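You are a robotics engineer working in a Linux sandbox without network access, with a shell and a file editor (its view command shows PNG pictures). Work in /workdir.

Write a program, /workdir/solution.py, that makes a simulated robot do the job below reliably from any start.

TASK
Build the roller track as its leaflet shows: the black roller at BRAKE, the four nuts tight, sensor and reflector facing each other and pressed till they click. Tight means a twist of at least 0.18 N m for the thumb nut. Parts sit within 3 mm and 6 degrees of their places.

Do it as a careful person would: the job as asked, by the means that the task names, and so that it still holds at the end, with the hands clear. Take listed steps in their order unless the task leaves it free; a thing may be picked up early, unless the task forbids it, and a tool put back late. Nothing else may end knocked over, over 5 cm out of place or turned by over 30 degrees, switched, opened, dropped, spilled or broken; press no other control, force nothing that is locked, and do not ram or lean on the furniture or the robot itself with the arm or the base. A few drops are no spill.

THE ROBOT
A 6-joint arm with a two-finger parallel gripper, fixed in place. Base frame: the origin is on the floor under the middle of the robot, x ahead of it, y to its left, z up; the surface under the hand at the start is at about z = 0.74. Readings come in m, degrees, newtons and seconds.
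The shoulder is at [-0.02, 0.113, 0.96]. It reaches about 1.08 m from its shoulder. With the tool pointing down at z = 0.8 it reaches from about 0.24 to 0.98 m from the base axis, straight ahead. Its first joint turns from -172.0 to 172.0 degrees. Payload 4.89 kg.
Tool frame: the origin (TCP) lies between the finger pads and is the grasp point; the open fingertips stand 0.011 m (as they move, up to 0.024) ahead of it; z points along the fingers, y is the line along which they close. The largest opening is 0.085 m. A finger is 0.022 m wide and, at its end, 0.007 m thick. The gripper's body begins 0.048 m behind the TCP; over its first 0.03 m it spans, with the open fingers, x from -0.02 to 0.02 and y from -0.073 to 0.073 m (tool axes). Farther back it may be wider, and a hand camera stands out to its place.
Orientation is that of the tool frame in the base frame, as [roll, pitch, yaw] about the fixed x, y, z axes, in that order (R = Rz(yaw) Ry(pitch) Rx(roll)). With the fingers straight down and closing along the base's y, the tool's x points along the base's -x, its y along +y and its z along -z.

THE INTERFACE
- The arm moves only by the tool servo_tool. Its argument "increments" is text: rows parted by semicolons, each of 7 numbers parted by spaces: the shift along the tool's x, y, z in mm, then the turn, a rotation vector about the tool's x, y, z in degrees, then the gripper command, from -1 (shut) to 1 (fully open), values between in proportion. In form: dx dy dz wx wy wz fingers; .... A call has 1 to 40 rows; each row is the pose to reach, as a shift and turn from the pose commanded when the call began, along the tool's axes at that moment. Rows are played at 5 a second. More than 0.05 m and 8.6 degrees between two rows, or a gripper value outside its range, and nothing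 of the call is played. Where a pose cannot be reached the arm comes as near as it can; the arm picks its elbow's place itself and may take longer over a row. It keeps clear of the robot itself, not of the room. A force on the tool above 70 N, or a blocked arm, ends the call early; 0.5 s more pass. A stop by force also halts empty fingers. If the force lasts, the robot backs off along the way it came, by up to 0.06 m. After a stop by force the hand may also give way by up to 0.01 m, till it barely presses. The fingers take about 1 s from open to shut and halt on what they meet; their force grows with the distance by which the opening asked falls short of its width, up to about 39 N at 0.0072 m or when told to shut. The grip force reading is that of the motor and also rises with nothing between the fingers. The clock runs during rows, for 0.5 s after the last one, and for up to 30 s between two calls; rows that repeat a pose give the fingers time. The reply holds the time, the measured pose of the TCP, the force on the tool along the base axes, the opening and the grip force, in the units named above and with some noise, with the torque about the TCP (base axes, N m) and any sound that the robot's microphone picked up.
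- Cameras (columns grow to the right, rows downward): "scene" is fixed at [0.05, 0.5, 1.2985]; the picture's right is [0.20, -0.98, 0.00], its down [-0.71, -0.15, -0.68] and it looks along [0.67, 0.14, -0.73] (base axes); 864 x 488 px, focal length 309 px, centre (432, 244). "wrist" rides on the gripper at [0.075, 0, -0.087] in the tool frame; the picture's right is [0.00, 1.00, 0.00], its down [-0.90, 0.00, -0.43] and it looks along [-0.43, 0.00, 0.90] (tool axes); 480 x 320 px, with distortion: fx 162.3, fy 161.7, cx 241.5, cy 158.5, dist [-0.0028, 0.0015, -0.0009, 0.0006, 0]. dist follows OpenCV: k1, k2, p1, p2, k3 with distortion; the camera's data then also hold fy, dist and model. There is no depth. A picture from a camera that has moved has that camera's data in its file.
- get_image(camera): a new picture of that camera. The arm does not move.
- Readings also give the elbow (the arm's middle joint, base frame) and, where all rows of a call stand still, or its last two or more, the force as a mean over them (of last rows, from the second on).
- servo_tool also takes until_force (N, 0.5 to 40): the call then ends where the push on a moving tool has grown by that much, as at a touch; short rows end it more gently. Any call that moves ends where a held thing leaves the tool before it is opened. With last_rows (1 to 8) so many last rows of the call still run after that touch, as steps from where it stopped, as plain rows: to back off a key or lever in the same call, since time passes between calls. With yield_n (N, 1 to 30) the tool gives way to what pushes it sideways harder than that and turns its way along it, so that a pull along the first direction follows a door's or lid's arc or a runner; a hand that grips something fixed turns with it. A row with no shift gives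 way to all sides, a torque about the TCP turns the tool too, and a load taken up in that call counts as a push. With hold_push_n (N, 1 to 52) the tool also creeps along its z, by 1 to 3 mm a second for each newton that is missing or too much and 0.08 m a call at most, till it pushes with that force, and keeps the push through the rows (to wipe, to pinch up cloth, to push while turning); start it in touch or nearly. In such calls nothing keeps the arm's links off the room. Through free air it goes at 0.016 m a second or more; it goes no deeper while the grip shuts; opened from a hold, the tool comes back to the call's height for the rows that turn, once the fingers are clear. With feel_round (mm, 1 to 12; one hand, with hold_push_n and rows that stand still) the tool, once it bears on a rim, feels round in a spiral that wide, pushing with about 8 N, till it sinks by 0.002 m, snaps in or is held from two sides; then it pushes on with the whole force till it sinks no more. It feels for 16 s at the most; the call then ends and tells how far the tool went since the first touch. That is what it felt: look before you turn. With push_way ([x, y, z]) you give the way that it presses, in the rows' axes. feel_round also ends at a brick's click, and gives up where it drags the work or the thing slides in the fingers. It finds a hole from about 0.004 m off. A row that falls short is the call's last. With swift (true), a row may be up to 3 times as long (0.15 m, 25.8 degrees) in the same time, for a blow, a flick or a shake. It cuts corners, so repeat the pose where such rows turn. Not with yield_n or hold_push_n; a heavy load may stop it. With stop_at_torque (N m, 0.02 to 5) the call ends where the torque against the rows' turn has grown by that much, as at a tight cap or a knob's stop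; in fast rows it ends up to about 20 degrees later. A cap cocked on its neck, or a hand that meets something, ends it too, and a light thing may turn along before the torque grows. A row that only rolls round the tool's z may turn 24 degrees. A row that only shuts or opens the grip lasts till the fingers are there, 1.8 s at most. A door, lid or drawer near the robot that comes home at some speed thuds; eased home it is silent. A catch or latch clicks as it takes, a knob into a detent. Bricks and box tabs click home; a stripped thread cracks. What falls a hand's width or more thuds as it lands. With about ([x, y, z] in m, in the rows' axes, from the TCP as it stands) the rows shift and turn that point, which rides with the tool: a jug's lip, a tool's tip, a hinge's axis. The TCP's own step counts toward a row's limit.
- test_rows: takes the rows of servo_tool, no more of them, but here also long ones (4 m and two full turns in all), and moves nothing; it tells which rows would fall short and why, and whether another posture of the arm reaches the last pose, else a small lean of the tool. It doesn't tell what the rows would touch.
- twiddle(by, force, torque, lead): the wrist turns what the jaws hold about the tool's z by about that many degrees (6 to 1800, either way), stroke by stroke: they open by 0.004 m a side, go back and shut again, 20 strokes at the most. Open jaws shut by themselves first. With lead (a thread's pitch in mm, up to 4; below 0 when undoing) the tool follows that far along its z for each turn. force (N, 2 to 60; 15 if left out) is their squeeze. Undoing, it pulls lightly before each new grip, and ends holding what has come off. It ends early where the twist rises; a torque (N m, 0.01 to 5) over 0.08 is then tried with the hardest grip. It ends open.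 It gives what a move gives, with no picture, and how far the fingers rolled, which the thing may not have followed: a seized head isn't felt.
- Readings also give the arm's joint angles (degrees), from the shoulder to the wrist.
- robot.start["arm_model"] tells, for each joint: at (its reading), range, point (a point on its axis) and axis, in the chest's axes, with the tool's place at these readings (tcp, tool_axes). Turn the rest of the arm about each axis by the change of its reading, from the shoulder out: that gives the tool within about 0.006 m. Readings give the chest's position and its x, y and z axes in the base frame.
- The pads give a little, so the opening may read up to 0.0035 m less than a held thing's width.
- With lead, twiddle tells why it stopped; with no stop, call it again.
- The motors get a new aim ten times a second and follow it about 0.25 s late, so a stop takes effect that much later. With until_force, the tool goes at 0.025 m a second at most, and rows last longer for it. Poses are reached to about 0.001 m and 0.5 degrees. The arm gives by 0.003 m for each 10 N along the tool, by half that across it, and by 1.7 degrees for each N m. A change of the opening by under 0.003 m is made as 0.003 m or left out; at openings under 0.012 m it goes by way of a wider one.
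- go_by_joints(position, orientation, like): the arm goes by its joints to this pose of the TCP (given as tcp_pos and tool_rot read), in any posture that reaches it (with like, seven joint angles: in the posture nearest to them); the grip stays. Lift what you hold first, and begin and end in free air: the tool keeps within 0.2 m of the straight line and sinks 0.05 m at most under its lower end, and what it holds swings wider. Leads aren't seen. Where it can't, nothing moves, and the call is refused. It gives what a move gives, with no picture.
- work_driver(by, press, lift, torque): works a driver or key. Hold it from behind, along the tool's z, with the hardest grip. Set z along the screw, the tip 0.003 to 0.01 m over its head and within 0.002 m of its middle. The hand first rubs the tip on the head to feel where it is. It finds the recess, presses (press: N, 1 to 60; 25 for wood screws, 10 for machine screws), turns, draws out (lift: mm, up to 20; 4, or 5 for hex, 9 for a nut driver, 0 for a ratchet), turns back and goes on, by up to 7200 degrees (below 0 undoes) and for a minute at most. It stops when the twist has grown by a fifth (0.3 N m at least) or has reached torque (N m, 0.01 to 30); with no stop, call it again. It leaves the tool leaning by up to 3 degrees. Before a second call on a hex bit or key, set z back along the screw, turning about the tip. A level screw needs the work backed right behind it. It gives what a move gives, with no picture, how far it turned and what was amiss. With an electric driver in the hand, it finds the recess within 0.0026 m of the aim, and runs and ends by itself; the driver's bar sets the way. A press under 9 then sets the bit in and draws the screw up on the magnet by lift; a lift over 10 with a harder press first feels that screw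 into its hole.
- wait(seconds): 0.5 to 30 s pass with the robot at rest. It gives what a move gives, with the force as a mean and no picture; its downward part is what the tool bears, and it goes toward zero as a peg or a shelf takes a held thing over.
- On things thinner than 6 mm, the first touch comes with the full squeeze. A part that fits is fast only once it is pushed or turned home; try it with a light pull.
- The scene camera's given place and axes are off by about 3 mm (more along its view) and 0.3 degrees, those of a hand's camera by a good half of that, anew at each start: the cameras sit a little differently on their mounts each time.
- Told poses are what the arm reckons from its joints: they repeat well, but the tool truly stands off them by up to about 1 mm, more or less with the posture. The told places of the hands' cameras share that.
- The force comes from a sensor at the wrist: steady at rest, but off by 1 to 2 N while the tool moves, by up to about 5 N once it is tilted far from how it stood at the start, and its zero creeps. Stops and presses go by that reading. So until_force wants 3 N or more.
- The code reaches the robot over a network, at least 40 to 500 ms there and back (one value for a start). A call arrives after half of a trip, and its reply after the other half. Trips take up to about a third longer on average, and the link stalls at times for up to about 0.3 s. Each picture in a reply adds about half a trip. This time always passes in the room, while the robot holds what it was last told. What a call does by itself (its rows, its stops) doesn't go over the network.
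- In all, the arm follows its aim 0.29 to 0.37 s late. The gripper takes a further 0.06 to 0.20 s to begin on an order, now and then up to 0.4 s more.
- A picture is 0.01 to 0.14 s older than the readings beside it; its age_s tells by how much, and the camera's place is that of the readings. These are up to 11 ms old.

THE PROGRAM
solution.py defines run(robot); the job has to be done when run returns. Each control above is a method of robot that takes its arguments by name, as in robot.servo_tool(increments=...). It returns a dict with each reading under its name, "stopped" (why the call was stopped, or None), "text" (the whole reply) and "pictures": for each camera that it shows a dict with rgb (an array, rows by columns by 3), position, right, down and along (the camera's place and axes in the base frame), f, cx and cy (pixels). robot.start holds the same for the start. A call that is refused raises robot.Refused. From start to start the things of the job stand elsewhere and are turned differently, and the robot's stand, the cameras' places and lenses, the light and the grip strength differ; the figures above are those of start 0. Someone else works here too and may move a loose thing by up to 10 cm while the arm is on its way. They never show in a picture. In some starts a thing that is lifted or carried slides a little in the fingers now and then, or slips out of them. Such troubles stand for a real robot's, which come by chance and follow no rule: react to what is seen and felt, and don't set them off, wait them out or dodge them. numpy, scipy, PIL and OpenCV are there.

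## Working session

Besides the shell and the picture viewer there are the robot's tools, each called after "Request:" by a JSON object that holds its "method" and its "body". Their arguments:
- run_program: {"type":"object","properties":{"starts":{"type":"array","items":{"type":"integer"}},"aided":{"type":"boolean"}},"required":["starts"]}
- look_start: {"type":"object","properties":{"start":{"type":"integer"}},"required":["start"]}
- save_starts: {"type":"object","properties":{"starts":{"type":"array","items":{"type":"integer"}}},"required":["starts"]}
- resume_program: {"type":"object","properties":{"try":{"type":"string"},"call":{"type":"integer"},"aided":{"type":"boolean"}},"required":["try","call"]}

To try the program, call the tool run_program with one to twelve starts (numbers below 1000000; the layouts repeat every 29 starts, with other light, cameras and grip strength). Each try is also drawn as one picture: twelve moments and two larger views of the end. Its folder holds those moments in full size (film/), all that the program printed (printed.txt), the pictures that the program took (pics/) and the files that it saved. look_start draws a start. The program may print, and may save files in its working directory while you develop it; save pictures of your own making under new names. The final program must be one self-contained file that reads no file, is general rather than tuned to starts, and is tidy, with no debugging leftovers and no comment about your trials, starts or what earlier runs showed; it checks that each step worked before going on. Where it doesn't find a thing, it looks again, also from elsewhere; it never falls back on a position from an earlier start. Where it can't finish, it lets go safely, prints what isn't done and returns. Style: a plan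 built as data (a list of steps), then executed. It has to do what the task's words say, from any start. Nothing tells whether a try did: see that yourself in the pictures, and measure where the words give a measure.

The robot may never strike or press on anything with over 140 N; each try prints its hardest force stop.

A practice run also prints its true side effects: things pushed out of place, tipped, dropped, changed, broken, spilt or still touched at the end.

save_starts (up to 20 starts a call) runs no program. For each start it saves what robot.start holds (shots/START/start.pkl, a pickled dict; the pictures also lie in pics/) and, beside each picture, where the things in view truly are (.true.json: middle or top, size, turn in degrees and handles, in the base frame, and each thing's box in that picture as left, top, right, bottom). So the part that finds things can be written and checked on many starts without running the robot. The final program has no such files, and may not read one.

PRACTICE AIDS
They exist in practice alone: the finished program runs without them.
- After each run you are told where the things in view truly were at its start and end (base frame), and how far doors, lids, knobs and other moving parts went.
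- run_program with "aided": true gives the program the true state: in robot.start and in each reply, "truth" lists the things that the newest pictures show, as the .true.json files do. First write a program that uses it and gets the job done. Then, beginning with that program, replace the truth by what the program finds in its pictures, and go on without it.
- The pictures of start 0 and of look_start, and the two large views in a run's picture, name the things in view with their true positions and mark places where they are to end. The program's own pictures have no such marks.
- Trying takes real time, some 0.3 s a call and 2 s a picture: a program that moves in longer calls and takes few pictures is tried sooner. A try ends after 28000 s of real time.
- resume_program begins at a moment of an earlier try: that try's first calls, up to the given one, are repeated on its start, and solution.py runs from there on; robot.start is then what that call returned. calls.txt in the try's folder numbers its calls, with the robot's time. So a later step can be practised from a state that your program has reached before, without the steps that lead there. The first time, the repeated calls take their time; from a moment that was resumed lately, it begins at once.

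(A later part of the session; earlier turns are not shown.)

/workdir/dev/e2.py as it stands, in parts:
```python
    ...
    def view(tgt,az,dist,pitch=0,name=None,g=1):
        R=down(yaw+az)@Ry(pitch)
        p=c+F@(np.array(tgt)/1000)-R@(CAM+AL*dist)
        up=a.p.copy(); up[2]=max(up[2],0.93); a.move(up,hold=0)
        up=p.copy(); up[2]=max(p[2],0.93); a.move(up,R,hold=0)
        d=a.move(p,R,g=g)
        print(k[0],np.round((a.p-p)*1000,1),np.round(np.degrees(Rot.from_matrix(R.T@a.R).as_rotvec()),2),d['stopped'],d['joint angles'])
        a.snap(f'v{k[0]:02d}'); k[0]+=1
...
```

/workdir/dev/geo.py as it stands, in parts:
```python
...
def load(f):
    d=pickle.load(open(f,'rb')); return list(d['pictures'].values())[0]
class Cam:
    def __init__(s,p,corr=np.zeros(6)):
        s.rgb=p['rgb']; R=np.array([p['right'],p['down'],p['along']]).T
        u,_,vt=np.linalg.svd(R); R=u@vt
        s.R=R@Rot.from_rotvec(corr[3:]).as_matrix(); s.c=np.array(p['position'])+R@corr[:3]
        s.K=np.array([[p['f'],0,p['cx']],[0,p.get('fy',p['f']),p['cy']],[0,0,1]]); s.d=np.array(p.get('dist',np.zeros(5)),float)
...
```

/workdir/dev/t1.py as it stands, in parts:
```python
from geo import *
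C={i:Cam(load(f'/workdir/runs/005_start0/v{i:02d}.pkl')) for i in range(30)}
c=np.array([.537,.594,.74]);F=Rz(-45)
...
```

View /workdir/dev/c.png

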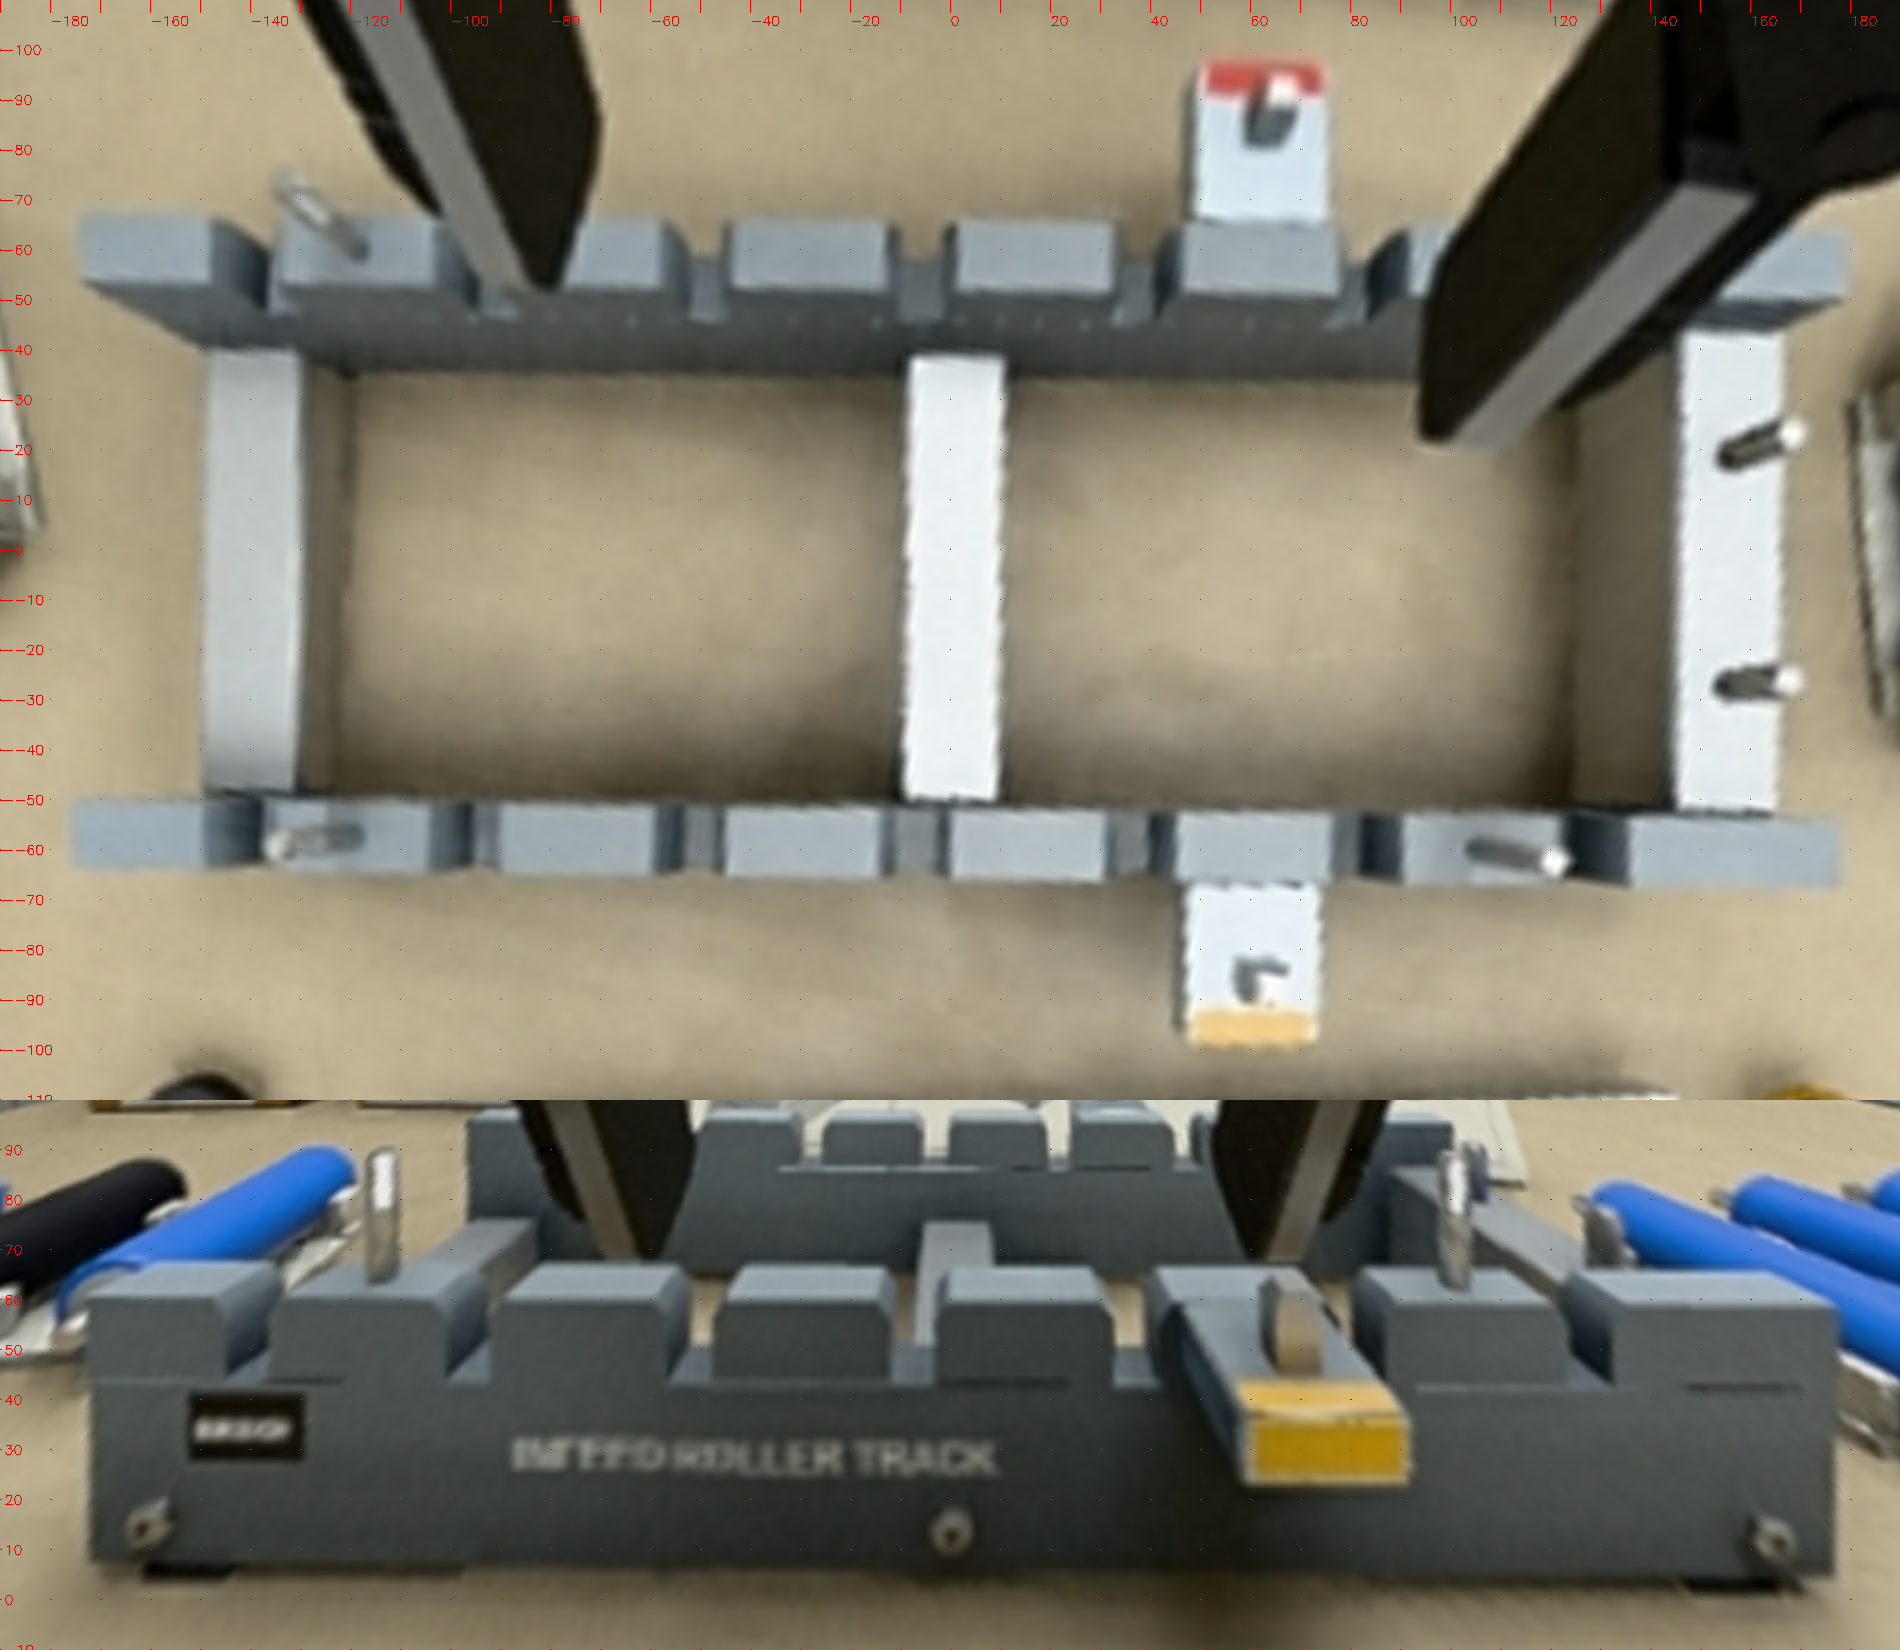

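```bash
cd /workdir; cat > dev/eng.py <<'E'
import numpy as np, cv2, pickle
from scipy.spatial.transform import Rotation
from scipy.spatial import cKDTree
from scipy import ndimage

X, Y, Z = np.eye(3)

def turn(axis, degrees):
    return Rotation.from_rotvec(np.radians(degrees) * np.asarray(axis, float)).as_matrix()

def unit(v):
    v = np.asarray(v, float)
    return v / np.linalg.norm(v, axis=-1, keepdims=True)

class Pose:
    def __init__(self, p=(0, 0, 0), R=np.eye(3)):
        self.p, self.R = np.array(p, float), np.array(R, float)
    def __mul__(self, other):
        return Pose(self(other.p), self.R @ other.R)
    def __call__(self, points):
        return np.asarray(points, float) @ self.R.T + self.p
    @property
    def inv(self):
        return Pose(-self.R.T @ self.p, self.R.T)
    @property
    def yaw(self):
        return np.degrees(np.arctan2(self.R[1, 0], self.R[0, 0]))
    def nudged(self, d):
        return self * Pose(d[:3], Rotation.from_rotvec(d[3:], degrees=True).as_matrix())
    def vec(self):
        return np.r_[self.p, Rotation.from_matrix(self.R).as_rotvec(degrees=True)]

class Shape:
    SPACING = 1.5
    def __init__(self):
        self.solids, self.rods, self.lines = [], [], []
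    def line(self, a, b, face1, face2):
        a, b = np.asarray(a, float), np.asarray(b, float)
        n = max(1, int(np.linalg.norm(b - a) / self.SPACING + 0.37))
        t = (np.arange(n)[:, None] + 0.5) / n
        self.lines.append(np.hstack([a + t * (b - a), np.tile(np.r_[unit(b - a), face1, face2], (n, 1))]))
    def prism(self, outline, low, high, at=Pose(), solid=True, edges=True):
        pts = np.c_[np.asarray(outline, float), np.zeros(len(outline))]
        sides = unit(np.cross(np.roll(pts, -1, 0) - pts, Z)) @ at.R.T
        lo, hi, up = at(pts + low * Z), at(pts + high * Z), at.R[:, 2]
        if solid:
            normals = np.vstack([sides, up, -up])
            self.solids.append((normals, np.sum(normals * np.vstack([lo, hi[0], lo[0]]), 1)))
        for i in range(len(pts) if edges else 0):
            self.line(lo[i - 1], lo[i], sides[i - 1], -up)
            self.line(hi[i - 1], hi[i], sides[i - 1], up)
            self.line(lo[i], hi[i], sides[i - 1], sides[i])
        return self
    def box(self, xs, ys, zs, **how):
        (x0, x1), (y0, y1) = sorted(xs), sorted(ys)
        return self.prism([(x0, y0), (x1, y0), (x1, y1), (x0, y1)], *zs, **how)
    def ring(self, radius, z, facing, at=Pose(), rim=False):
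        a = np.linspace(0, 2 * np.pi, max(12, int(6.3 * radius / self.SPACING)), endpoint=False)
        out = np.c_[np.cos(a), np.sin(a), 0 * a]
        face = np.tile(facing * Z, (len(a), 1))
        parts = [np.cross(Z, out), face, out if rim else face]
        self.lines.append(np.hstack([at(radius * out + z * Z)] + [v @ at.R.T for v in parts]))
        return self
    def rod(self, radius, low, high, at=Pose(), rims=(-1, 1)):
        a = np.linspace(0, 2 * np.pi, 12, endpoint=False)
        self.prism(radius * np.c_[np.cos(a), np.sin(a)], low, high, at, edges=False)
        n = int((high - low) / self.SPACING + 0.37)
        self.rods.append((at(np.outer(low + (np.arange(n) + 0.5) / n * (high - low), Z)), at.R[:, 2], radius))
        for facing in rims:
            self.ring(radius, high if facing > 0 else low, facing, at, rim=True)
        return self
    def hides(self, eye, points):
        hidden = np.zeros(len(points), bool)
        for normals, offsets in self.solids:
            room = offsets - 0.15 - normals @ eye
            rate = (points - eye) @ normals.T
            t = room / np.where(np.abs(rate) < 1e-9, 1e-9, rate)
            enter = np.where(rate < 0, t, 0).max(1)
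            hidden |= enter < np.minimum(np.where(rate >= 0, t, 1).min(1), 1)
        return hidden
    def edges(self, eye):
        e = np.vstack(self.lines)
        points, along = [e[:, :3]], [e[:, 3:6]]
        to_eye = eye - e[:, :3]
        seen = [(np.sum(to_eye * e[:, 6:9], 1) > 0) | (np.sum(to_eye * e[:, 9:], 1) > 0)]
        for axis_points, axis, radius in self.rods:
            out = eye - axis_points[0]
            out -= axis * (out @ axis)
            c = min(radius / np.linalg.norm(out), 0.99)
            for side in (-1, 1):
                points.append(axis_points + radius * (c * unit(out) + side * np.sqrt(1 - c * c) * np.cross(axis, unit(out))))
                along.append(np.tile(axis, (len(axis_points), 1)))
                seen.append(np.ones(len(axis_points), bool))
        return np.vstack(points), np.vstack(along), np.concatenate(seen)

class View:
    def __init__(self, pic):
        self.rgb = pic['rgb']
        axes = Rotation.from_matrix(np.array([pic['right'], pic['down'], pic['along']]).T).as_matrix()
        self.told = Pose(np.array(pic['position']) * 1000, axes)
        self.K = np.array([[pic['f'], 0, pic['cx']], [0, pic.get('fy', pic['f']), pic['cy']], [0, 0, 1]])
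        self.dist = np.array(pic.get('dist', np.zeros(5)), float)
        self.smooth = cv2.GaussianBlur(self.rgb.astype(np.float32), (0, 0), 0.6)
        self.free = np.ones(self.rgb.shape[:2], bool)
    def pixels(self, q):
        z = np.maximum(q[..., 2], 1e-3)
        x, y = np.clip(q[..., 0] / z, -3, 3), np.clip(q[..., 1] / z, -3, 3)
        r = x * x + y * y
        k1, k2, p1, p2, k3 = self.dist
        m = 1 + r * (k1 + r * (k2 + r * k3))
        return np.stack([self.K[0, 0] * (x * m + 2 * p1 * x * y + p2 * (r + 2 * x * x)) + self.K[0, 2],
                         self.K[1, 1] * (y * m + p1 * (r + 2 * y * y) + 2 * p2 * x * y) + self.K[1, 2]], -1)

def sample(image, uv):
    uv = uv.astype(np.float32)
    return cv2.remap(image, uv[..., 0], uv[..., 1], cv2.INTER_CUBIC, borderMode=cv2.BORDER_REPLICATE)

def match(view, shape, rel, reach):
    """rel: shape pose in camera"""
    eye = rel.inv.p
    P, T, seen = shape.edges(eye)
    uv = view.pixels(rel(P))
    h, w = view.free.shape
    idx = np.flatnonzero(seen & (uv[:, 0] > 3) & (uv[:, 0] < w - 4) & (uv[:, 1] > 3) & (uv[:, 1] < h - 4))
    idx = idx[view.free[uv[idx, 1].round().astype(int), uv[idx, 0].round().astype(int)]]
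    idx = idx[~shape.hides(eye, P[idx])]
    if len(idx)<3: return None
    uv = uv[idx]
    t = view.pixels(rel(P[idx] + 0.5 * T[idx])) - uv
    t = unit(t+1e-9); n = t[:, ::-1] * [1, -1]
    pairs = cKDTree(uv).query_pairs(3.0, output_type='ndarray')
    i, j = pairs.T
    d = uv[j] - uv[i]
    bad = (np.abs(np.sum(d * n[i], 1)) > 0.9) | (np.abs(np.sum(d * n[j], 1)) > 0.9)
    keep = np.ones(len(uv), bool); keep[pairs[bad].ravel()] = False
    idx, uv, t, n = idx[keep], uv[keep], t[keep], n[keep]
    if len(idx)<3: return None
    s = np.arange(-reach - 1, reach + 1.01, 0.5)
    prof = sum(sample(view.smooth, uv[:, None] + s[None, :, None] * n[:, None] + k * t[:, None]) for k in (-1, 0, 1)) / 3
    g = np.linalg.norm(prof[:, 2:] - prof[:, :-2], axis=2); s = s[1:-1]
    peak = (g[:, 1:-1] >= g[:, :-2]) & (g[:, 1:-1] > g[:, 2:])
    score = peak * np.sqrt(g[:, 1:-1]) * np.exp(-0.5 * (s[1:-1] / (0.7 * reach)) ** 2)
    k = score.argmax(1) + 1; r = np.arange(len(k))
    a, b, c = g[r, k - 1], g[r, k], g[r, k + 1]
    off = s[k] + 0.25 * (a - c) / np.minimum(a - 2 * b + c, -1e-6)
    wgt = np.clip((b - 4) / 16, 0, 1) * (score.max(1) > 0)
    return idx, n, np.sum((uv + np.where(wgt>0,off,0)[:, None] * n) * n, 1), wgt
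E
cat > dev/calib.py <<'E'
import sys; sys.path.insert(0,'/workdir/dev')
from eng import *
from PIL import Image
def load(f):
    d=pickle.load(open(f,'rb')); return list(d['pictures'].values())[0]
def gripmask(v):
    dark=(v.rgb.max(2)<62).astype(np.uint8)
    m=np.zeros(dark.shape,np.uint8)
    poly=np.array([(0,320),(78,236),(100,228),(124,231),(140,212),(174,182),(186,183),(190,205),(170,240),(183,280),(205,259),(283,259),(303,280),(315,240),(294,205),(297,183),(310,182),(345,212),(360,231),(385,228),(405,236),(480,305),(480,320)])
    cv2.fillPoly(m,[poly],1); return cv2.dilate(m,np.ones((9,9)))==0
G=dict(L=180,yi=52,yo=66,top=60,bot=3,sb=42,sw=4.5,ch=2.5,chz=4.,x0=-145,pitch=46,stx0=-122,stx1=108,sty=59,sth=86,str=3,pinx=167,piny=24,pinh=64,pinr=3.5,
   c1a=156,c1b=177,c1z=46,c2a=-10,c2b=10,c2z=24,c3a=-177,c3b=-156,c3z=24,bx=62,bw=13,by=100,bz=56,bz0=46,pgy=85,pgw=4,pgh=66,stripe=93)
def frame(g):
    s=Shape(); side=Pose(R=turn(X,90))   # outline (x,z), extruded along -y
    slots=g['x0']+g['pitch']*np.arange(7)
    out=[(-g['L'],g['bot']),(g['L'],g['bot']),(g['L'],g['top'])]
    for x in slots[::-1]:
        w,c=g['sw'],g['ch']
        out+=[(x+w+c,g['top']),(x+w,g['top']-g['chz']),(x+w,g['sb']),(x-w,g['sb']),(x-w,g['top']-g['chz']),(x-w-c,g['top'])]
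    out.append((-g['L'],g['top']))
    for sy in (-1,1):
        ys=sorted((sy*g['yi'],sy*g['yo']))
        s.prism(out,*ys,at=side,solid=False)
        s.box((-g['L'],g['L']),ys,(g['bot'],g['sb']),edges=False)
        for a,b in zip(np.r_[-g['L'],slots+g['sw']],np.r_[slots-g['sw'],g['L']]): s.box((a,b),ys,(g['sb']-1,g['top']-1),edges=False)
        for x in (g['stx0'],g['stx1']): s.rod(g['str'],g['top'],g['sth'],Pose((x,sy*g['sty'],0)),rims=(1,))
        s.rod(g['pinr'],g['c1z'],g['pinh'],Pose((g['pinx'],sy*g['piny'],0)),rims=(1,))
        s.box((g['bx']-g['bw'],g['bx']+g['bw']),(sy*g['yo'],sy*g['by']),(g['bz0'],g['bz']))
        s.box((g['bx']-g['pgw'],g['bx']+g['pgw']),(sy*g['pgy']-g['pgw'],sy*g['pgy']+g['pgw']),(g['bz'],g['pgh']))
        s.line((g['bx']-12,sy*g['stripe'],g['bz']),(g['bx']+12,sy*g['stripe'],g['bz']),Z,Z)
    for k in '123': s.box((g[f'c{k}a'],g[f'c{k}b']),(-g['yi'],g['yi']),(g['bot'],g[f'c{k}z']))
    return s
def solve(views,make,G,pose,mount,free_pose,reaches,fit_geo=True,fit_mount=True,perview=0.0,fixed=()):
    keys=[k for k in G if k not in fixed] if fit_geo else []
    pv=np.zeros((len(views),6))
    for reach in reaches:
        sh=make(G); shs=[make({**G,k:G[k]+1e-3}) for k in keys]
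        n=12+len(keys)+6*len(views); H=np.zeros((n,n)); b=np.zeros(n); st=[]
        for vi,v in enumerate(views):
            def rel(dp=np.zeros(6),dm=np.zeros(6),dv=np.zeros(6)): return v.told.nudged(pv[vi]+dv).nudged(mount+dm).inv*pose.nudged(dp)
            m=match(v,sh,rel(),reach)
            if m is None: continue
            idx,nn,tg,w=m; eye=rel().inv.p; P=sh.edges(eye)[0][idx]
            f=lambda r,P=P: np.sum(v.pixels(r(P))*nn,1)
            f0=f(rel()); J=np.zeros((len(idx),n))
            for k in range(6):
                e=np.eye(6)[k]*1e-3
                J[:,k]=(f(rel(dp=e))-f0)/1e-3; J[:,6+k]=(f(rel(dm=e))-f0)/1e-3; J[:,12+len(keys)+6*vi+k]=(f(rel(dv=e))-f0)/1e-3
            for k,s2 in enumerate(shs):
                P2=s2.edges(eye)[0]
                if len(P2)==len(sh.edges(eye)[0]): J[:,12+k]=(f(rel(),P2[idx])-f0)/1e-3
            r=tg-f0; c=max(0.4,reach*0.25); w=w/(1+(r/c)**2)
            H+=J.T@(J*w[:,None]); b+=J.T@(w*r); st.append(np.median(np.abs(r[w>0])) if (w>0).any() else 0); v.m=(v.pixels(rel()(P)),nn,r,w)
        pr=np.r_[np.where(free_pose,1e-6,1e9),np.full(6,1e-3 if fit_mount else 1e9),np.full(len(keys),0.5),np.tile(1/np.array([perview+1e-5]*3+[perview/10+1e-6]*3)**2,len(views))]
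        b[12+len(keys):]-=pr[12+len(keys):]*pv.ravel()
        d=np.linalg.solve(H+np.diag(pr),b)
        pose=pose.nudged(d[:6]); mount=mount+d[6:12]; G={**G,**{k:G[k]+x for k,x in zip(keys,d[12:])}}; pv+=d[12+len(keys):].reshape(-1,6)
    print('res',np.round(st,2)); print('pose',np.round(pose.vec(),2),'mount',np.round(mount,2))
    if keys: print({k:round(float(x),2) for k,x in G.items()})
    if perview: print(np.round(pv,2))
    return G,pose,mount
def overlay(v,sc=3,crop=None):
    im=cv2.resize(v.rgb,None,fx=sc,fy=sc,interpolation=cv2.INTER_CUBIC)
    uv,n,r,w=v.m
    for p,ww in zip(uv,w): cv2.circle(im,tuple(np.round((p+.5)*sc-.5).astype(int)),1,(0,255,0) if ww>.3 else (255,0,0),-1)
    return im
if __name__=='__main__':
    V=[View(load(f'/workdir/runs/005_start0/v{i:02d}.pkl')) for i in range(17)]
    for v in V: v.free=gripmask(v)
    pose=Pose((537,594,740),turn(Z,-45.3)); mount=np.zeros(6); fp=np.array([1,1,0,0,0,1],bool)
    G,pose,mount=solve(V,frame,G,pose,mount,np.array([1,1,1,0,0,1],bool),[5,4,3,3],fit_geo=False)
    G,pose,mount=solve(V,frame,G,pose,mount,np.array([1,1,1,0,0,1],bool),[4,4,3,3,3,2,2,2,2],fixed=('top',))
    G,pose,mount=solve(V,frame,G,pose,mount,np.array([1,1,1,0,0,1],bool),[2,2,2,2],fixed=('top',),perview=.3)
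    pickle.dump((G,pose.vec(),mount),open('/workdir/dev/cal0.pkl','wb'))
    Image.fromarray(np.vstack([overlay(V[4],4)[:1000],overlay(V[15],4)[300:1000]])).save('/workdir/dev/c.png')
E
cd dev; time python3 calib.py
```

```text
res [0.53 0.45 0.42 0.74 0.63 0.53 0.49 0.68 0.48 0.7  0.54 0.54 0.64 1.1
 0.82 0.74 0.57]
pose [537.22 593.1  737.94   0.    -0.   -45.54] mount [-0.78 -0.71 -0.54  0.09  0.2  -0.02]
res [0.12 0.14 0.15 0.15 0.23 0.16 0.13 0.14 0.12 0.17 0.17 0.16 0.2  0.21
 0.28 0.28 0.31]
pose [537.45 592.76 739.23   0.    -0.   -45.54] mount [-0.33 -0.3  -3.92  0.13  0.1  -0.03]
{'L': 179.71, 'yi': 52.94, 'yo': 67.13, 'top': 60.0, 'bot': 4.17, 'sb': 42.67, 'sw': 4.51, 'ch': 2.86, 'chz': 2.88, 'x0': -146.08, 'pitch': 46.0, 'stx0': -123.2, 'stx1': 106.89, 'sty': 59.95, 'sth': 86.38, 'str': 2.77, 'pinx': 167.82, 'piny': 24.97, 'pinh': 62.97, 'pinr': 3.7, 'c1a': 157.23, 'c1b': 178.76, 'c1z': 43.7, 'c2a': -10.82, 'c2b': 10.97, 'c2z': 23.57, 'c3a': -176.01, 'c3b': -154.24, 'c3z': 22.64, 'bx': 60.94, 'bw': 13.35, 'by': 99.96, 'bz': 59.79, 'bz0': 48.51, 'pgy': 86.19, 'pgw': 3.99, 'pgh': 68.97, 'stripe': 93.16}
res [0.11 0.12 0.11 0.14 0.15 0.15 0.12 0.13 0.11 0.15 0.11 0.16 0.13 0.17
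 0.25 0.23 0.24]
pose [537.46 592.75 739.35   0.    -0.   -45.57] mount [-0.28 -0.21 -3.98  0.15  0.1  -0.02]
{'L': 179.74, 'yi': 52.92, 'yo': 67.06, 'top': 60.0, 'bot': 4.23, 'sb': 42.69, 'sw': 4.51, 'ch': 2.86, 'chz': 2.96, 'x0': -146.11, 'pitch': 46.0, 'stx0': -123.25, 'stx1': 106.85, 'sty': 59.93, 'sth': 86.29, 'str': 2.78, 'pinx': 167.8, 'piny': 24.97, 'pinh': 62.77, 'pinr': 3.71, 'c1a': 157.15, 'c1b': 178.73, 'c1z': 43.51, 'c2a': -10.9, 'c2b': 10.86, 'c2z': 23.61, 'c3a': -176.12, 'c3b': -154.27, 'c3z': 22.63, 'bx': 60.9, 'bw': 13.33, 'by': 99.86, 'bz': 59.9, 'bz0': 48.44, 'pgy': 86.02, 'pgw': 3.96, 'pgh': 69.57, 'stripe': 93.04}
[[ 0.13  0.06  0.17 -0.    0.01 -0.01]
 [ 0.04 -0.08 -0.11  0.02  0.01 -0.  ]
 [ 0.18  0.09 -0.07 -0.01  0.01 -0.  ]
 [ 0.05 -0.06 -0.07  0.   -0.01  0.01]
 [-0.12 -0.28 -0.04  0.01  0.   -0.01]
 [ 0.03  0.02 -0.11 -0.01  0.   -0.01]
 [-0.04  0.03 -0.05  0.   -0.01 -0.  ]
 [ 0.01  0.08 -0.15 -0.    0.    0.01]
 [ 0.08  0.02 -0.04  0.    0.01 -0.  ]
 [-0.11 -0.07  0.14  0.01 -0.   -0.01]
 [ 0.07 -0.14  0.02  0.01  0.02 -0.  ]
 [ 0.08  0.13  0.13 -0.01 -0.    0.  ]
 [-0.11  0.21  0.01 -0.   -0.01  0.01]
 [ 0.12  0.01  0.2   0.   -0.01  0.  ]
 [ 0.04  0.04 -0.05 -0.01  0.01  0.01]
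 [-0.29 -0.06 -0.07 -0.   -0.01  0.01]
 [-0.17 -0.01  0.09  0.   -0.02 -0.01]]
real	0m26.630s
user	0m47.007s
sys	0m0.126s
```

View /workdir/dev/c.png

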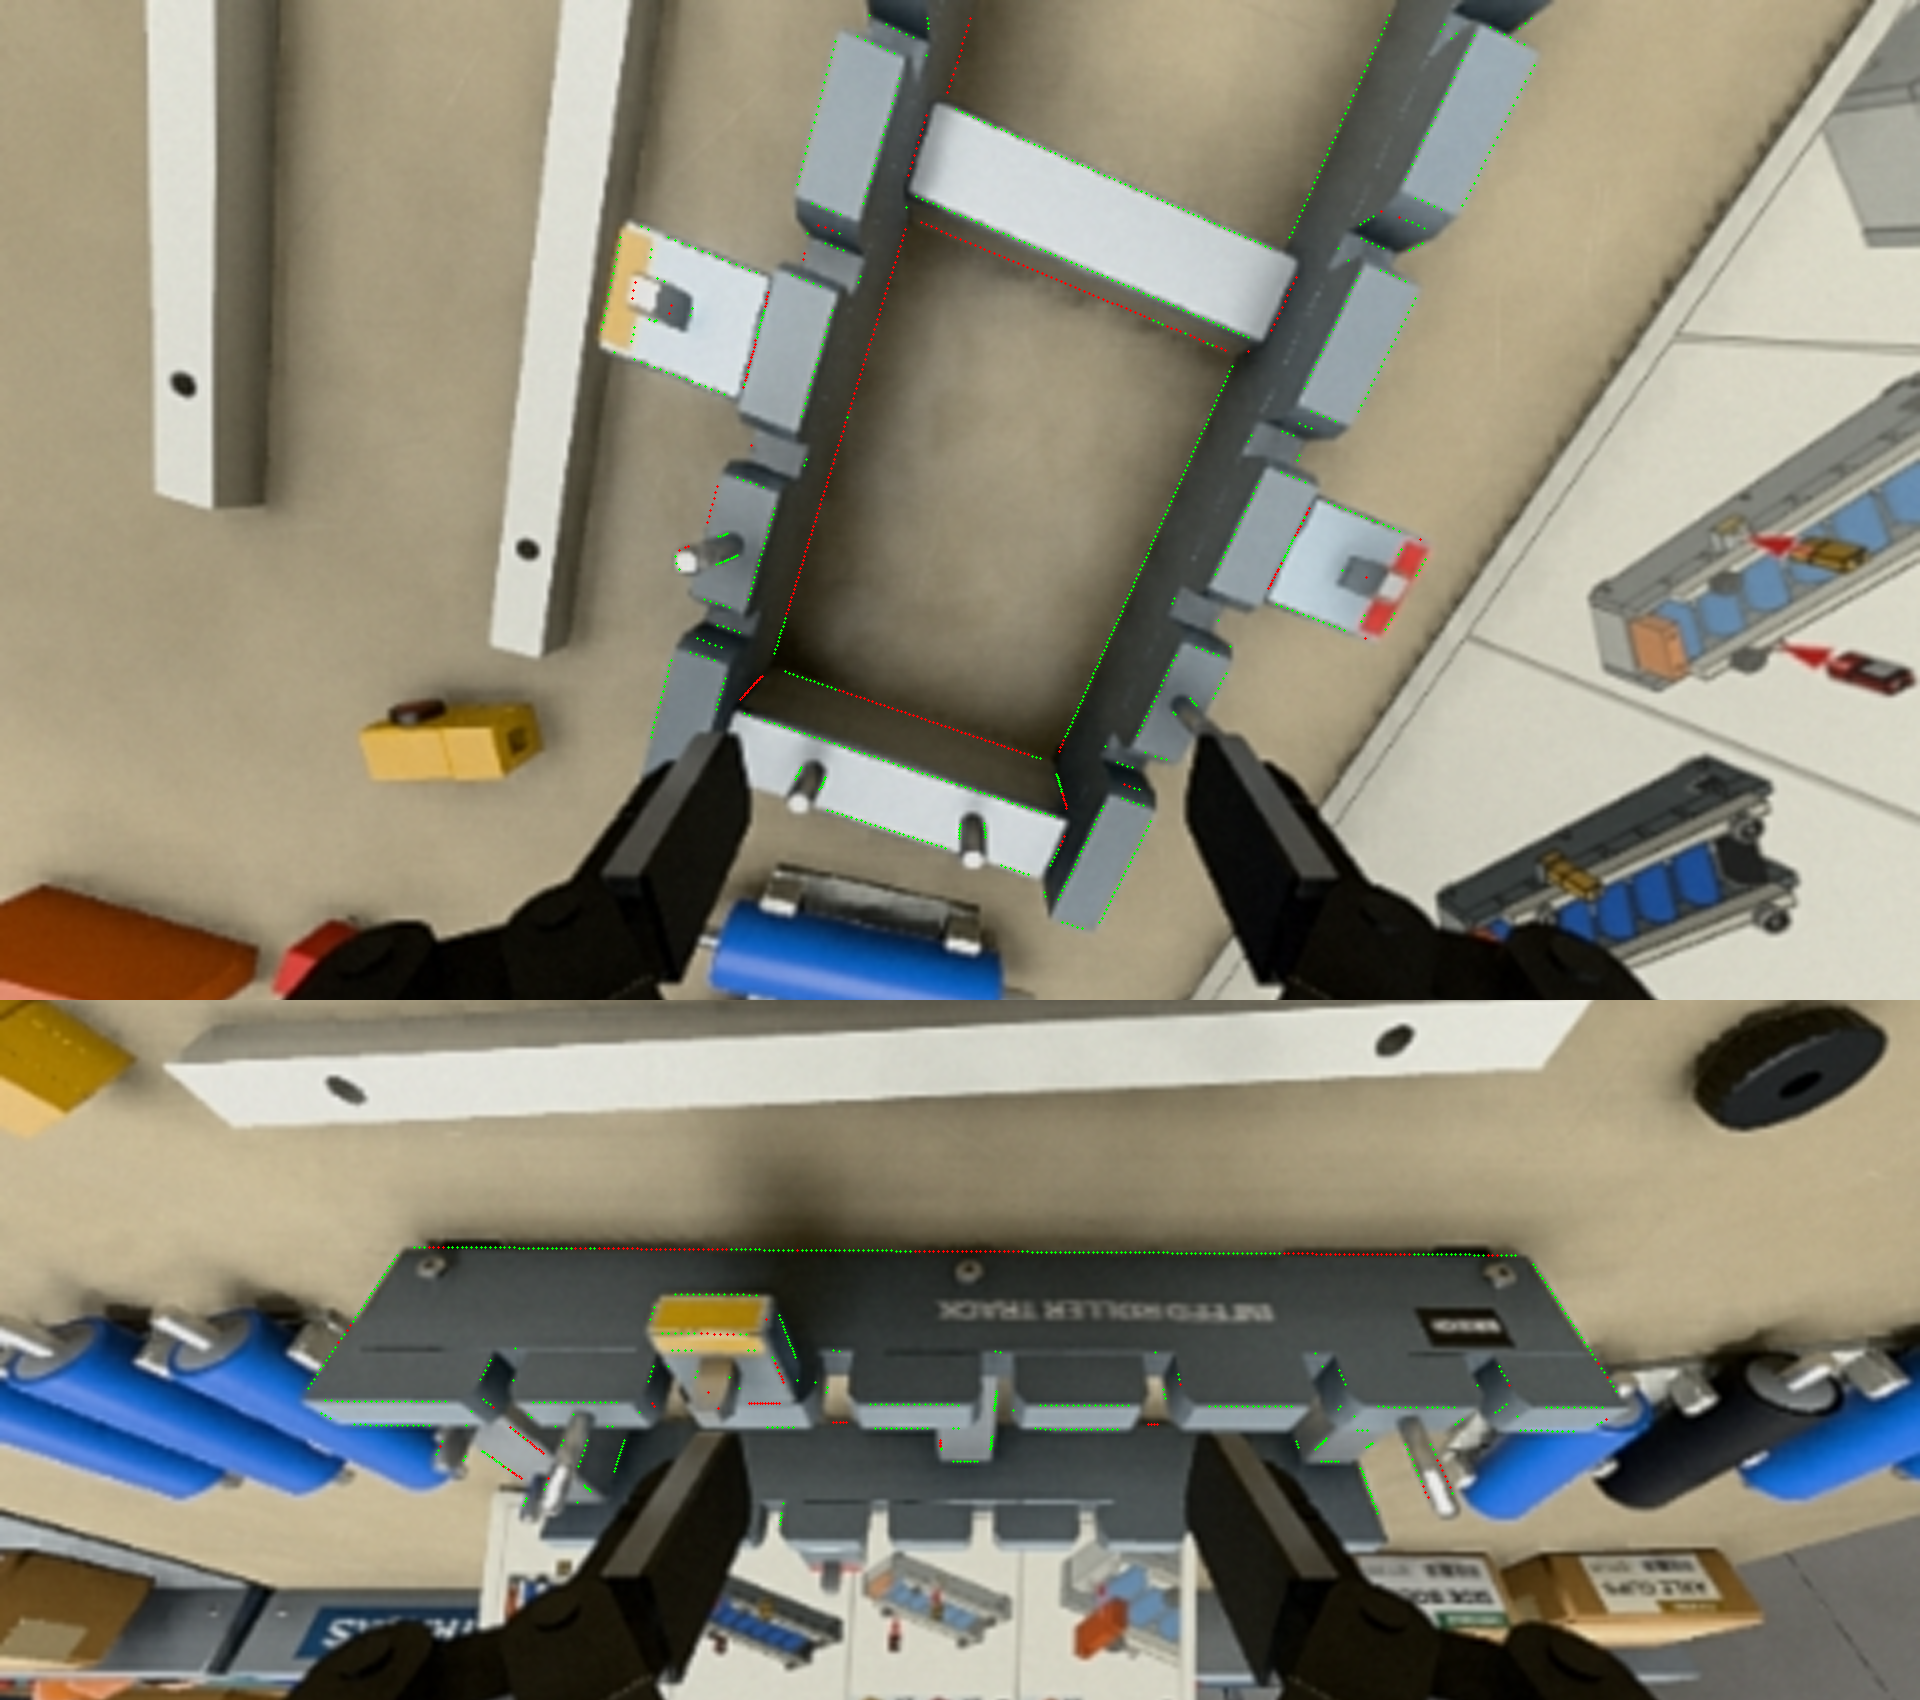

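```bash
cd /workdir; cat > dev/arm0.py <<'E'
def down(az):
    return turn(Z, az) @ np.diag([1., -1., -1.])
class Arm:
    def __init__(s, robot):
        s.r = robot; s.g = 1.0; s.take(robot.start); s.cmd=s.pose
    def take(s, d):
        s.d = d; s.pose = Pose(np.array(d['tcp_pos'])*1000, Rotation.from_euler('xyz',d['tool_rot'],degrees=True).as_matrix()); return d
    def move(s, *goals, w=None, step=45, ang=8.0, hold=1, **kw):
        if w is not None: s.g=np.clip(w/42.5-1,-1,1)
        path=[]; a=s.cmd
        for b in goals:
            d=(a.inv*b).vec(); n=max(1,int(np.ceil(max(np.linalg.norm(d[:3])/step,np.linalg.norm(d[3:])/ang))))
            path+=[a.nudged(d*k/n) for k in range(1,n+1)]; a=b
        path+=[a]*hold
        while path:
            part,path=path[:40],path[40:]
            d=s.take(s.r.servo_tool(increments='; '.join(' '.join(f'{v:.3f}' for v in [*(s.cmd.inv*p).vec(),s.g]) for p in part),**kw))
            s.cmd=part[-1]
            if d['stopped']: s.cmd=s.pose; break
        return d
    def snap(s,name,cam='wrist'):
        d=s.r.get_image(camera=cam)
        pickle.dump({k:v for k,v in d.items()},open(f'{name}.pkl','wb'))
        return d
    def err(s,goal=None): return np.round(((goal or s.cmd).inv*s.pose).vec(),2)
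E
cat > dev/e3.py <<'E'
def run(robot):
    a=Arm(robot)
    F=Pose((537.46,592.75,740),turn(Z,-45.57))
    def at(x,y,z,az=-90): return F*Pose((x,y,z),down(az))
    # finger pictures over the floor
    a.move(Pose((330,0,1000),down(180)))
    for w in (85,60,45,36,30,22,16,0):
        d=a.move(a.cmd,w=w,hold=5); print(w,d['grip_width'],d['grasp_force'],a.err()); a.snap(f'w{w:02d}')
    a.move(at(0,-100,200),w=30)
    for k in range(3): a.move(a.cmd); print('still',a.err())
    for x,y,z,az in ((0,-100,150,-90),(50,-60,120,-90),(50,-60,110,-90),(50,-60,105,-90),(50,-59,105,-90),(50,-58.5,105,-90),(50,-58.5,105,-90.5),(50,-58.5,105,-91),(50,-58.5,105,-91.2),(50,-58.5,105,-90),(-100,-60,130,-180),(-100,-60,120,-180),(-100,-60,115,-180),(100,60,150,-180),(100,60,120,-180)):
        d=a.move(at(x,y,z,az)); e=a.err(); a.move(a.cmd); print((x,y,z,az),e,a.err(),d['force'])
    for w,x,y,z0 in ((30,-80,-190,0),(0,-80,-190,0),(60,-80,-190,0),(0,-31,-60,60),(0,61,-86,72),(0,107,-60,88),(0,168,0,44),(0,0,0,24)):
        a.move(Pose(np.r_[a.cmd.p[:2],900],a.cmd.R),at(x,y,160),w=w); a.move(at(x,y,z0+32))
        f0=a.d['force']
        d=a.move(at(x,y,z0+12),step=1,until_force=4)
        print('touch',w,x,y,np.round(F.inv(a.pose.p),2),np.subtract(d['force'],f0),d['stopped'])
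        d=a.move(a.cmd,hold=2); print('   then',np.round(F.inv(a.pose.p),2),np.subtract(d['force'],f0))
    print(d['text'])
    a.move(Pose(np.r_[a.cmd.p[:2],950],a.cmd.R))
E
cat dev/eng.py dev/arm0.py dev/e3.py > solution.py
```

```text
(no output)
```

Request:
{"method": "run_program", "body": {"starts": [0], "aided": true}}

```text
start 0: the program ran to its end; ended at 130 s after 84 calls; force stops 0; side effects: none; picture: runs/006_start0/film.png
truly, at the start (base frame, m): track frame middle [0.537, 0.594, 0.784], turned -45.0 degrees; black brake roller middle [0.337, 0.845, 0.761], turned -32.0 degrees; blue roller middle [0.235, 0.909, 0.761], turned -32.0 degrees; blue roller middle [0.286, 0.877, 0.761], turned -32.0 degrees; blue roller middle [0.388, 0.813, 0.761], turned -32.0 degrees; blue roller middle [0.722, 0.424, 0.761], turned -40.0 degrees; blue roller middle [0.769, 0.386, 0.761], turned -40.0 degrees; blue roller middle [0.815, 0.347, 0.761], turned -40.0 degrees; guide rail middle [0.375, 0.417, 0.748], turned -43.0 degrees; guide rail middle [0.456, 0.478, 0.748], turned -42.0 degrees; end stop middle [0.603, 0.167, 0.758], turned -47.0 degrees; thumb nut middle [0.179, 0.547, 0.747], turned -147.0 degrees; thumb nut middle [0.631, 0.126, 0.747], turned 108.0 degrees; thumb nut middle [0.31, 0.631, 0.747], turned -115.0 degrees; thumb nut middle [0.735, 0.276, 0.747], turned 18.0 degrees; light sensor middle [0.584, 0.337, 0.751], turned -131.0 degrees
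truly, at the end (base frame, m): track frame middle [0.537, 0.594, 0.784], turned -45.0 degrees; black brake roller middle [0.337, 0.845, 0.761], turned -32.0 degrees; blue roller middle [0.235, 0.909, 0.761], turned -32.0 degrees; blue roller middle [0.286, 0.877, 0.761], turned -32.0 degrees; blue roller middle [0.388, 0.813, 0.761], turned -32.0 degrees; blue roller middle [0.722, 0.424, 0.761], turned -40.0 degrees; blue roller middle [0.769, 0.386, 0.761], turned -40.0 degrees; blue roller middle [0.815, 0.347, 0.761], turned -40.0 degrees; guide rail middle [0.375, 0.417, 0.748], turned -43.0 degrees; guide rail middle [0.456, 0.478, 0.748], turned -42.0 degrees; end stop middle [0.603, 0.167, 0.758], turned -47.0 degrees; thumb nut middle [0.179, 0.547, 0.747], turned -147.0 degrees; thumb nut middle [0.631, 0.126, 0.747], turned 108.0 degrees; thumb nut middle [0.31, 0.631, 0.747], turned -115.0 degrees; thumb nut middle [0.735, 0.276, 0.747], turned 18.0 degrees; light sensor middle [0.584, 0.337, 0.751], turned -131.0 degrees
0 [ -79.86 -189.96   23.3 ] [-0.6  0.3  0.3] stopped in row 11: the force on the tool changed by as much as was asked; the commanded pose now lies on the row's line, as far along as the tool got
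   then [ -79.93 -189.89   23.4 ] [-0.5 -0.3  0.2]
touch 0 -80 -190 [ -80.   -189.96   23.7 ] [0.7 0.  0. ] stopped in row 12: the force on the tool changed by as much as was asked; the commanded pose now lies on the row's line, as far along as the tool got
   then [ -80.   -189.96   23.7 ] [ 0.9 -0.1 -0.2]
touch 60 -80 -190 [ -79.58 -190.1    18.6 ] [-0.2 -0.6  0.8] stopped in row 16: the force on the tool changed by as much as was asked; the commanded pose now lies on the row's line, as far along as the tool got
   then [ -79.58 -190.1    18.6 ] [-0.2  0.1  0.6]
touch 0 -31 -60 [-31.59 -60.    83.6 ] [-0.3 -0.8  0.3] stopped in row 11: the force on the tool changed by as much as was asked; the commanded pose now lies on the row's line, as far along as the tool got
   then [-31.59 -60.    83.6 ] [ 0.1 -0.2 -0.1]
touch 0 61 -86 [ 61.03 -86.66  97.6 ] [-0.1 -0.3  0.1] stopped in row 10: the force on the tool changed by as much as was asked; the commanded pose now lies on the row's line, as far along as the tool got
   then [ 61.1  -86.59  97.6 ] [-0.7 -0.1  0.4]
touch 0 107 -60 [106.73 -60.18 111.4 ] [-0.1  0.1  0.5] stopped in row 12: the force on the tool changed by as much as was asked; the commanded pose now lies on the row's line, as far along as the tool got
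   then [106.66 -60.11 111.4 ] [ 0.  -0.1  0.4]
touch 0 168 0 [1.6829e+02 4.0000e-02 6.7500e+01] [0.3 0.  0.1] stopped in row 13: the force on the tool changed by as much as was asked; the commanded pose now lies on the row's line, as far along as the tool got
   then [1.6829e+02 4.0000e-02 6.7500e+01] [ 0.9  0.2 -0.4]
touch 0 0 0 [-0.08 -0.15 47.5 ] [-0.5  1.1  0.7] stopped in row 12: the force on the tool changed by as much as was asked; the commanded pose now lies on the row's line, as far along as the tool got
   then [-8.00e-02 -1.00e-02  4.75e+01] [0.  0.8 0.1]
clock: 128.6
tcp_pos: [0.5374, 0.5928, 0.7875]
tool_rot: [-180.0, 0.0, -135.7]
force: [0.7, 0.9, 0.2]
mean force: [0.49, 0.94, 0.51]
ft_torque: [-0.11, 0.1, -0.01]
grip_width: 0.0
grasp_force: 26.7
joint angles: [41.0, 48.6, 0.0, 74.0, 122.7, 90.0, -3.3]
elbow: [0.296, 0.215, 1.241]
joints allow a turn about the tool's z of: [170.0, -170.0]
chest position: [-0.0002, 0.0002, 0.96]
chest axes: [[1.0, 0.0, 0.0], [0.0, 1.0, 0.0], [0.0, 0.0, 1.0]]
```

```bash
cd /workdir; head -52 runs/006*/printed.txt
```

```text
85 0.0851 0.1 [ 0.8  0.6 -0.9  0.  -0.   0. ]
60 0.0605 0.0 [ 0.8  0.4  0.1  0.  -0.   0. ]
45 0.0451 0.1 [ 0.8  0.4  0.1  0.  -0.   0. ]
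36 0.0364 0.0 [ 0.8  0.4  0.1  0.  -0.   0. ]
30 0.0305 0.0 [ 0.8  0.4  0.1  0.  -0.   0. ]
22 0.0224 0.2 [ 0.8  0.4  0.1  0.  -0.   0. ]
16 0.0165 0.2 [ 0.8  0.4  0.1  0.  -0.   0. ]
0 0.0 29.3 [ 0.8  0.4  0.1  0.  -0.   0. ]
still [ 0.14  0.35 -0.4   0.2  -0.   -0.17]
still [ 0.14  0.35 -0.4   0.2  -0.   -0.17]
still [ 0.14  0.35 -0.4   0.2  -0.   -0.17]
(0, -100, 150, -90) [ 0.07  0.14 -0.1   0.2  -0.   -0.17] [-0.    0.21 -0.3   0.2  -0.   -0.17] [0.9, 0.2, 0.4]
(50, -60, 120, -90) [-0.04 -0.66  0.3   0.1  -0.   -0.17] [ 0.11 -0.37  0.1   0.2  -0.   -0.17] [0.2, 0.6, -0.1]
(50, -60, 110, -90) [ 0.39 -0.24 -0.1   0.2  -0.   -0.17] [ 0.32 -0.31 -0.1   0.2  -0.   -0.17] [0.9, 0.8, 0.0]
(50, -60, 105, -90) [ 0.11 -0.09  0.4   0.2  -0.   -0.17] [ 0.18 -0.16  0.3   0.2  -0.   -0.17] [0.4, 0.9, 0.2]
(50, -59, 105, -90) [-0.02  0.06  0.4   0.2  -0.   -0.17] [-0.09 -0.01  0.3   0.2  -0.   -0.17] [0.0, 0.9, -0.3]
(50, -58.5, 105, -90) [ 0.41 -0.01  0.4   0.2  -0.   -0.17] [ 0.48  0.06  0.4   0.2  -0.   -0.17] [0.0, 1.1, -0.1]
(50, -58.5, 105, -90.5) [ 0.48  0.06  0.3   0.2  -0.   -0.17] [ 0.48  0.06  0.3   0.2  -0.   -0.17] [0.6, 1.1, 0.5]
(50, -58.5, 105, -91) [ 0.48  0.05  0.4   0.2  -0.   -0.17] [ 0.48  0.05  0.4   0.2  -0.   -0.17] [1.1, 0.8, 0.5]
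(50, -58.5, 105, -91.2) [0.48 0.05 0.4  0.2  0.   0.13] [0.48 0.05 0.4  0.2  0.   0.13] [0.4, 0.9, -0.1]
(50, -58.5, 105, -90) [0.48 0.06 0.3  0.2  0.   0.33] [0.48 0.06 0.3  0.2  0.   0.33] [0.2, 1.2, 0.0]
(-100, -60, 130, -180) [ 0.46  0.02  0.    0.2  -0.1   0.03] [ 0.32  0.02  0.    0.2  -0.1  -0.07] [1.0, 0.3, -0.4]
(-100, -60, 120, -180) [ 0.04 -0.12  0.2   0.2  -0.1  -0.07] [ 0.11 -0.05  0.1   0.2  -0.1  -0.07] [0.1, 1.3, -0.1]
(-100, -60, 115, -180) [ 0.32  0.02  0.3   0.2  -0.1  -0.07] [ 0.25  0.09  0.2   0.2  -0.1  -0.07] [0.3, 0.9, 0.3]
(100, 60, 150, -180) [-0.87 -0.03  0.2   0.2  -0.1   0.03] [-0.66 -0.1   0.1   0.2  -0.1   0.03] [-0.2, 1.0, -0.5]
(100, 60, 120, -180) [-0.03 -0.74  0.2   0.2  -0.1  -0.07] [-0.1  -0.67  0.1   0.2  -0.1  -0.07] [0.4, 0.7, -0.3]
touch 30 -80 -190 [ -79.86 -189.96   23.3 ] [-0.6  0.3  0.3] stopped in row 11: the force on the tool changed by as much as was asked; the commanded pose now lies on the row's line, as far along as the tool got
   then [ -79.93 -189.89   23.4 ] [-0.5 -0.3  0.2]
touch 0 -80 -190 [ -80.   -189.96   23.7 ] [0.7 0.  0. ] stopped in row 12: the force on the tool changed by as much as was asked; the commanded pose now lies on the row's line, as far along as the tool got
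   then [ -80.   -189.96   23.7 ] [ 0.9 -0.1 -0.2]
touch 60 -80 -190 [ -79.58 -190.1    18.6 ] [-0.2 -0.6  0.8] stopped in row 16: the force on the tool changed by as much as was asked; the commanded pose now lies on the row's line, as far along as the tool got
   then [ -79.58 -190.1    18.6 ] [-0.2  0.1  0.6]
touch 0 -31 -60 [-31.59 -60.    83.6 ] [-0.3 -0.8  0.3] stopped in row 11: the force on the tool changed by as much as was asked; the commanded pose now lies on the row's line, as far along as the tool got
   then [-31.59 -60.    83.6 ] [ 0.1 -0.2 -0.1]
touch 0 61 -86 [ 61.03 -86.66  97.6 ] [-0.1 -0.3  0.1] stopped in row 10: the force on the tool changed by as much as was asked; the commanded pose now lies on the row's line, as far along as the tool got
   then [ 61.1  -86.59  97.6 ] [-0.7 -0.1  0.4]
touch 0 107 -60 [106.73 -60.18 111.4 ] [-0.1  0.1  0.5] stopped in row 12: the force on the tool changed by as much as was asked; the commanded pose now lies on the row's line, as far along as the tool got
   then [106.66 -60.11 111.4 ] [ 0.  -0.1  0.4]
touch 0 168 0 [1.6829e+02 4.0000e-02 6.7500e+01] [0.3 0.  0.1] stopped in row 13: the force on the tool changed by as much as was asked; the commanded pose now lies on the row's line, as far along as the tool got
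   then [1.6829e+02 4.0000e-02 6.7500e+01] [ 0.9  0.2 -0.4]
touch 0 0 0 [-0.08 -0.15 47.5 ] [-0.5  1.1  0.7] stopped in row 12: the force on the tool changed by as much as was asked; the commanded pose now lies on the row's line, as far along as the tool got
   then [-8.00e-02 -1.00e-02  4.75e+01] [0.  0.8 0.1]
clock: 128.6
tcp_pos: [0.5374, 0.5928, 0.7875]
tool_rot: [-180.0, 0.0, -135.7]
force: [0.7, 0.9, 0.2]
mean force: [0.49, 0.94, 0.51]
ft_torque: [-0.11, 0.1, -0.01]
grip_width: 0.0
grasp_force: 26.7
joint angles: [41.0, 48.6, 0.0, 74.0, 122.7, 90.0, -3.3]
elbow: [0.296, 0.215, 1.241]
```

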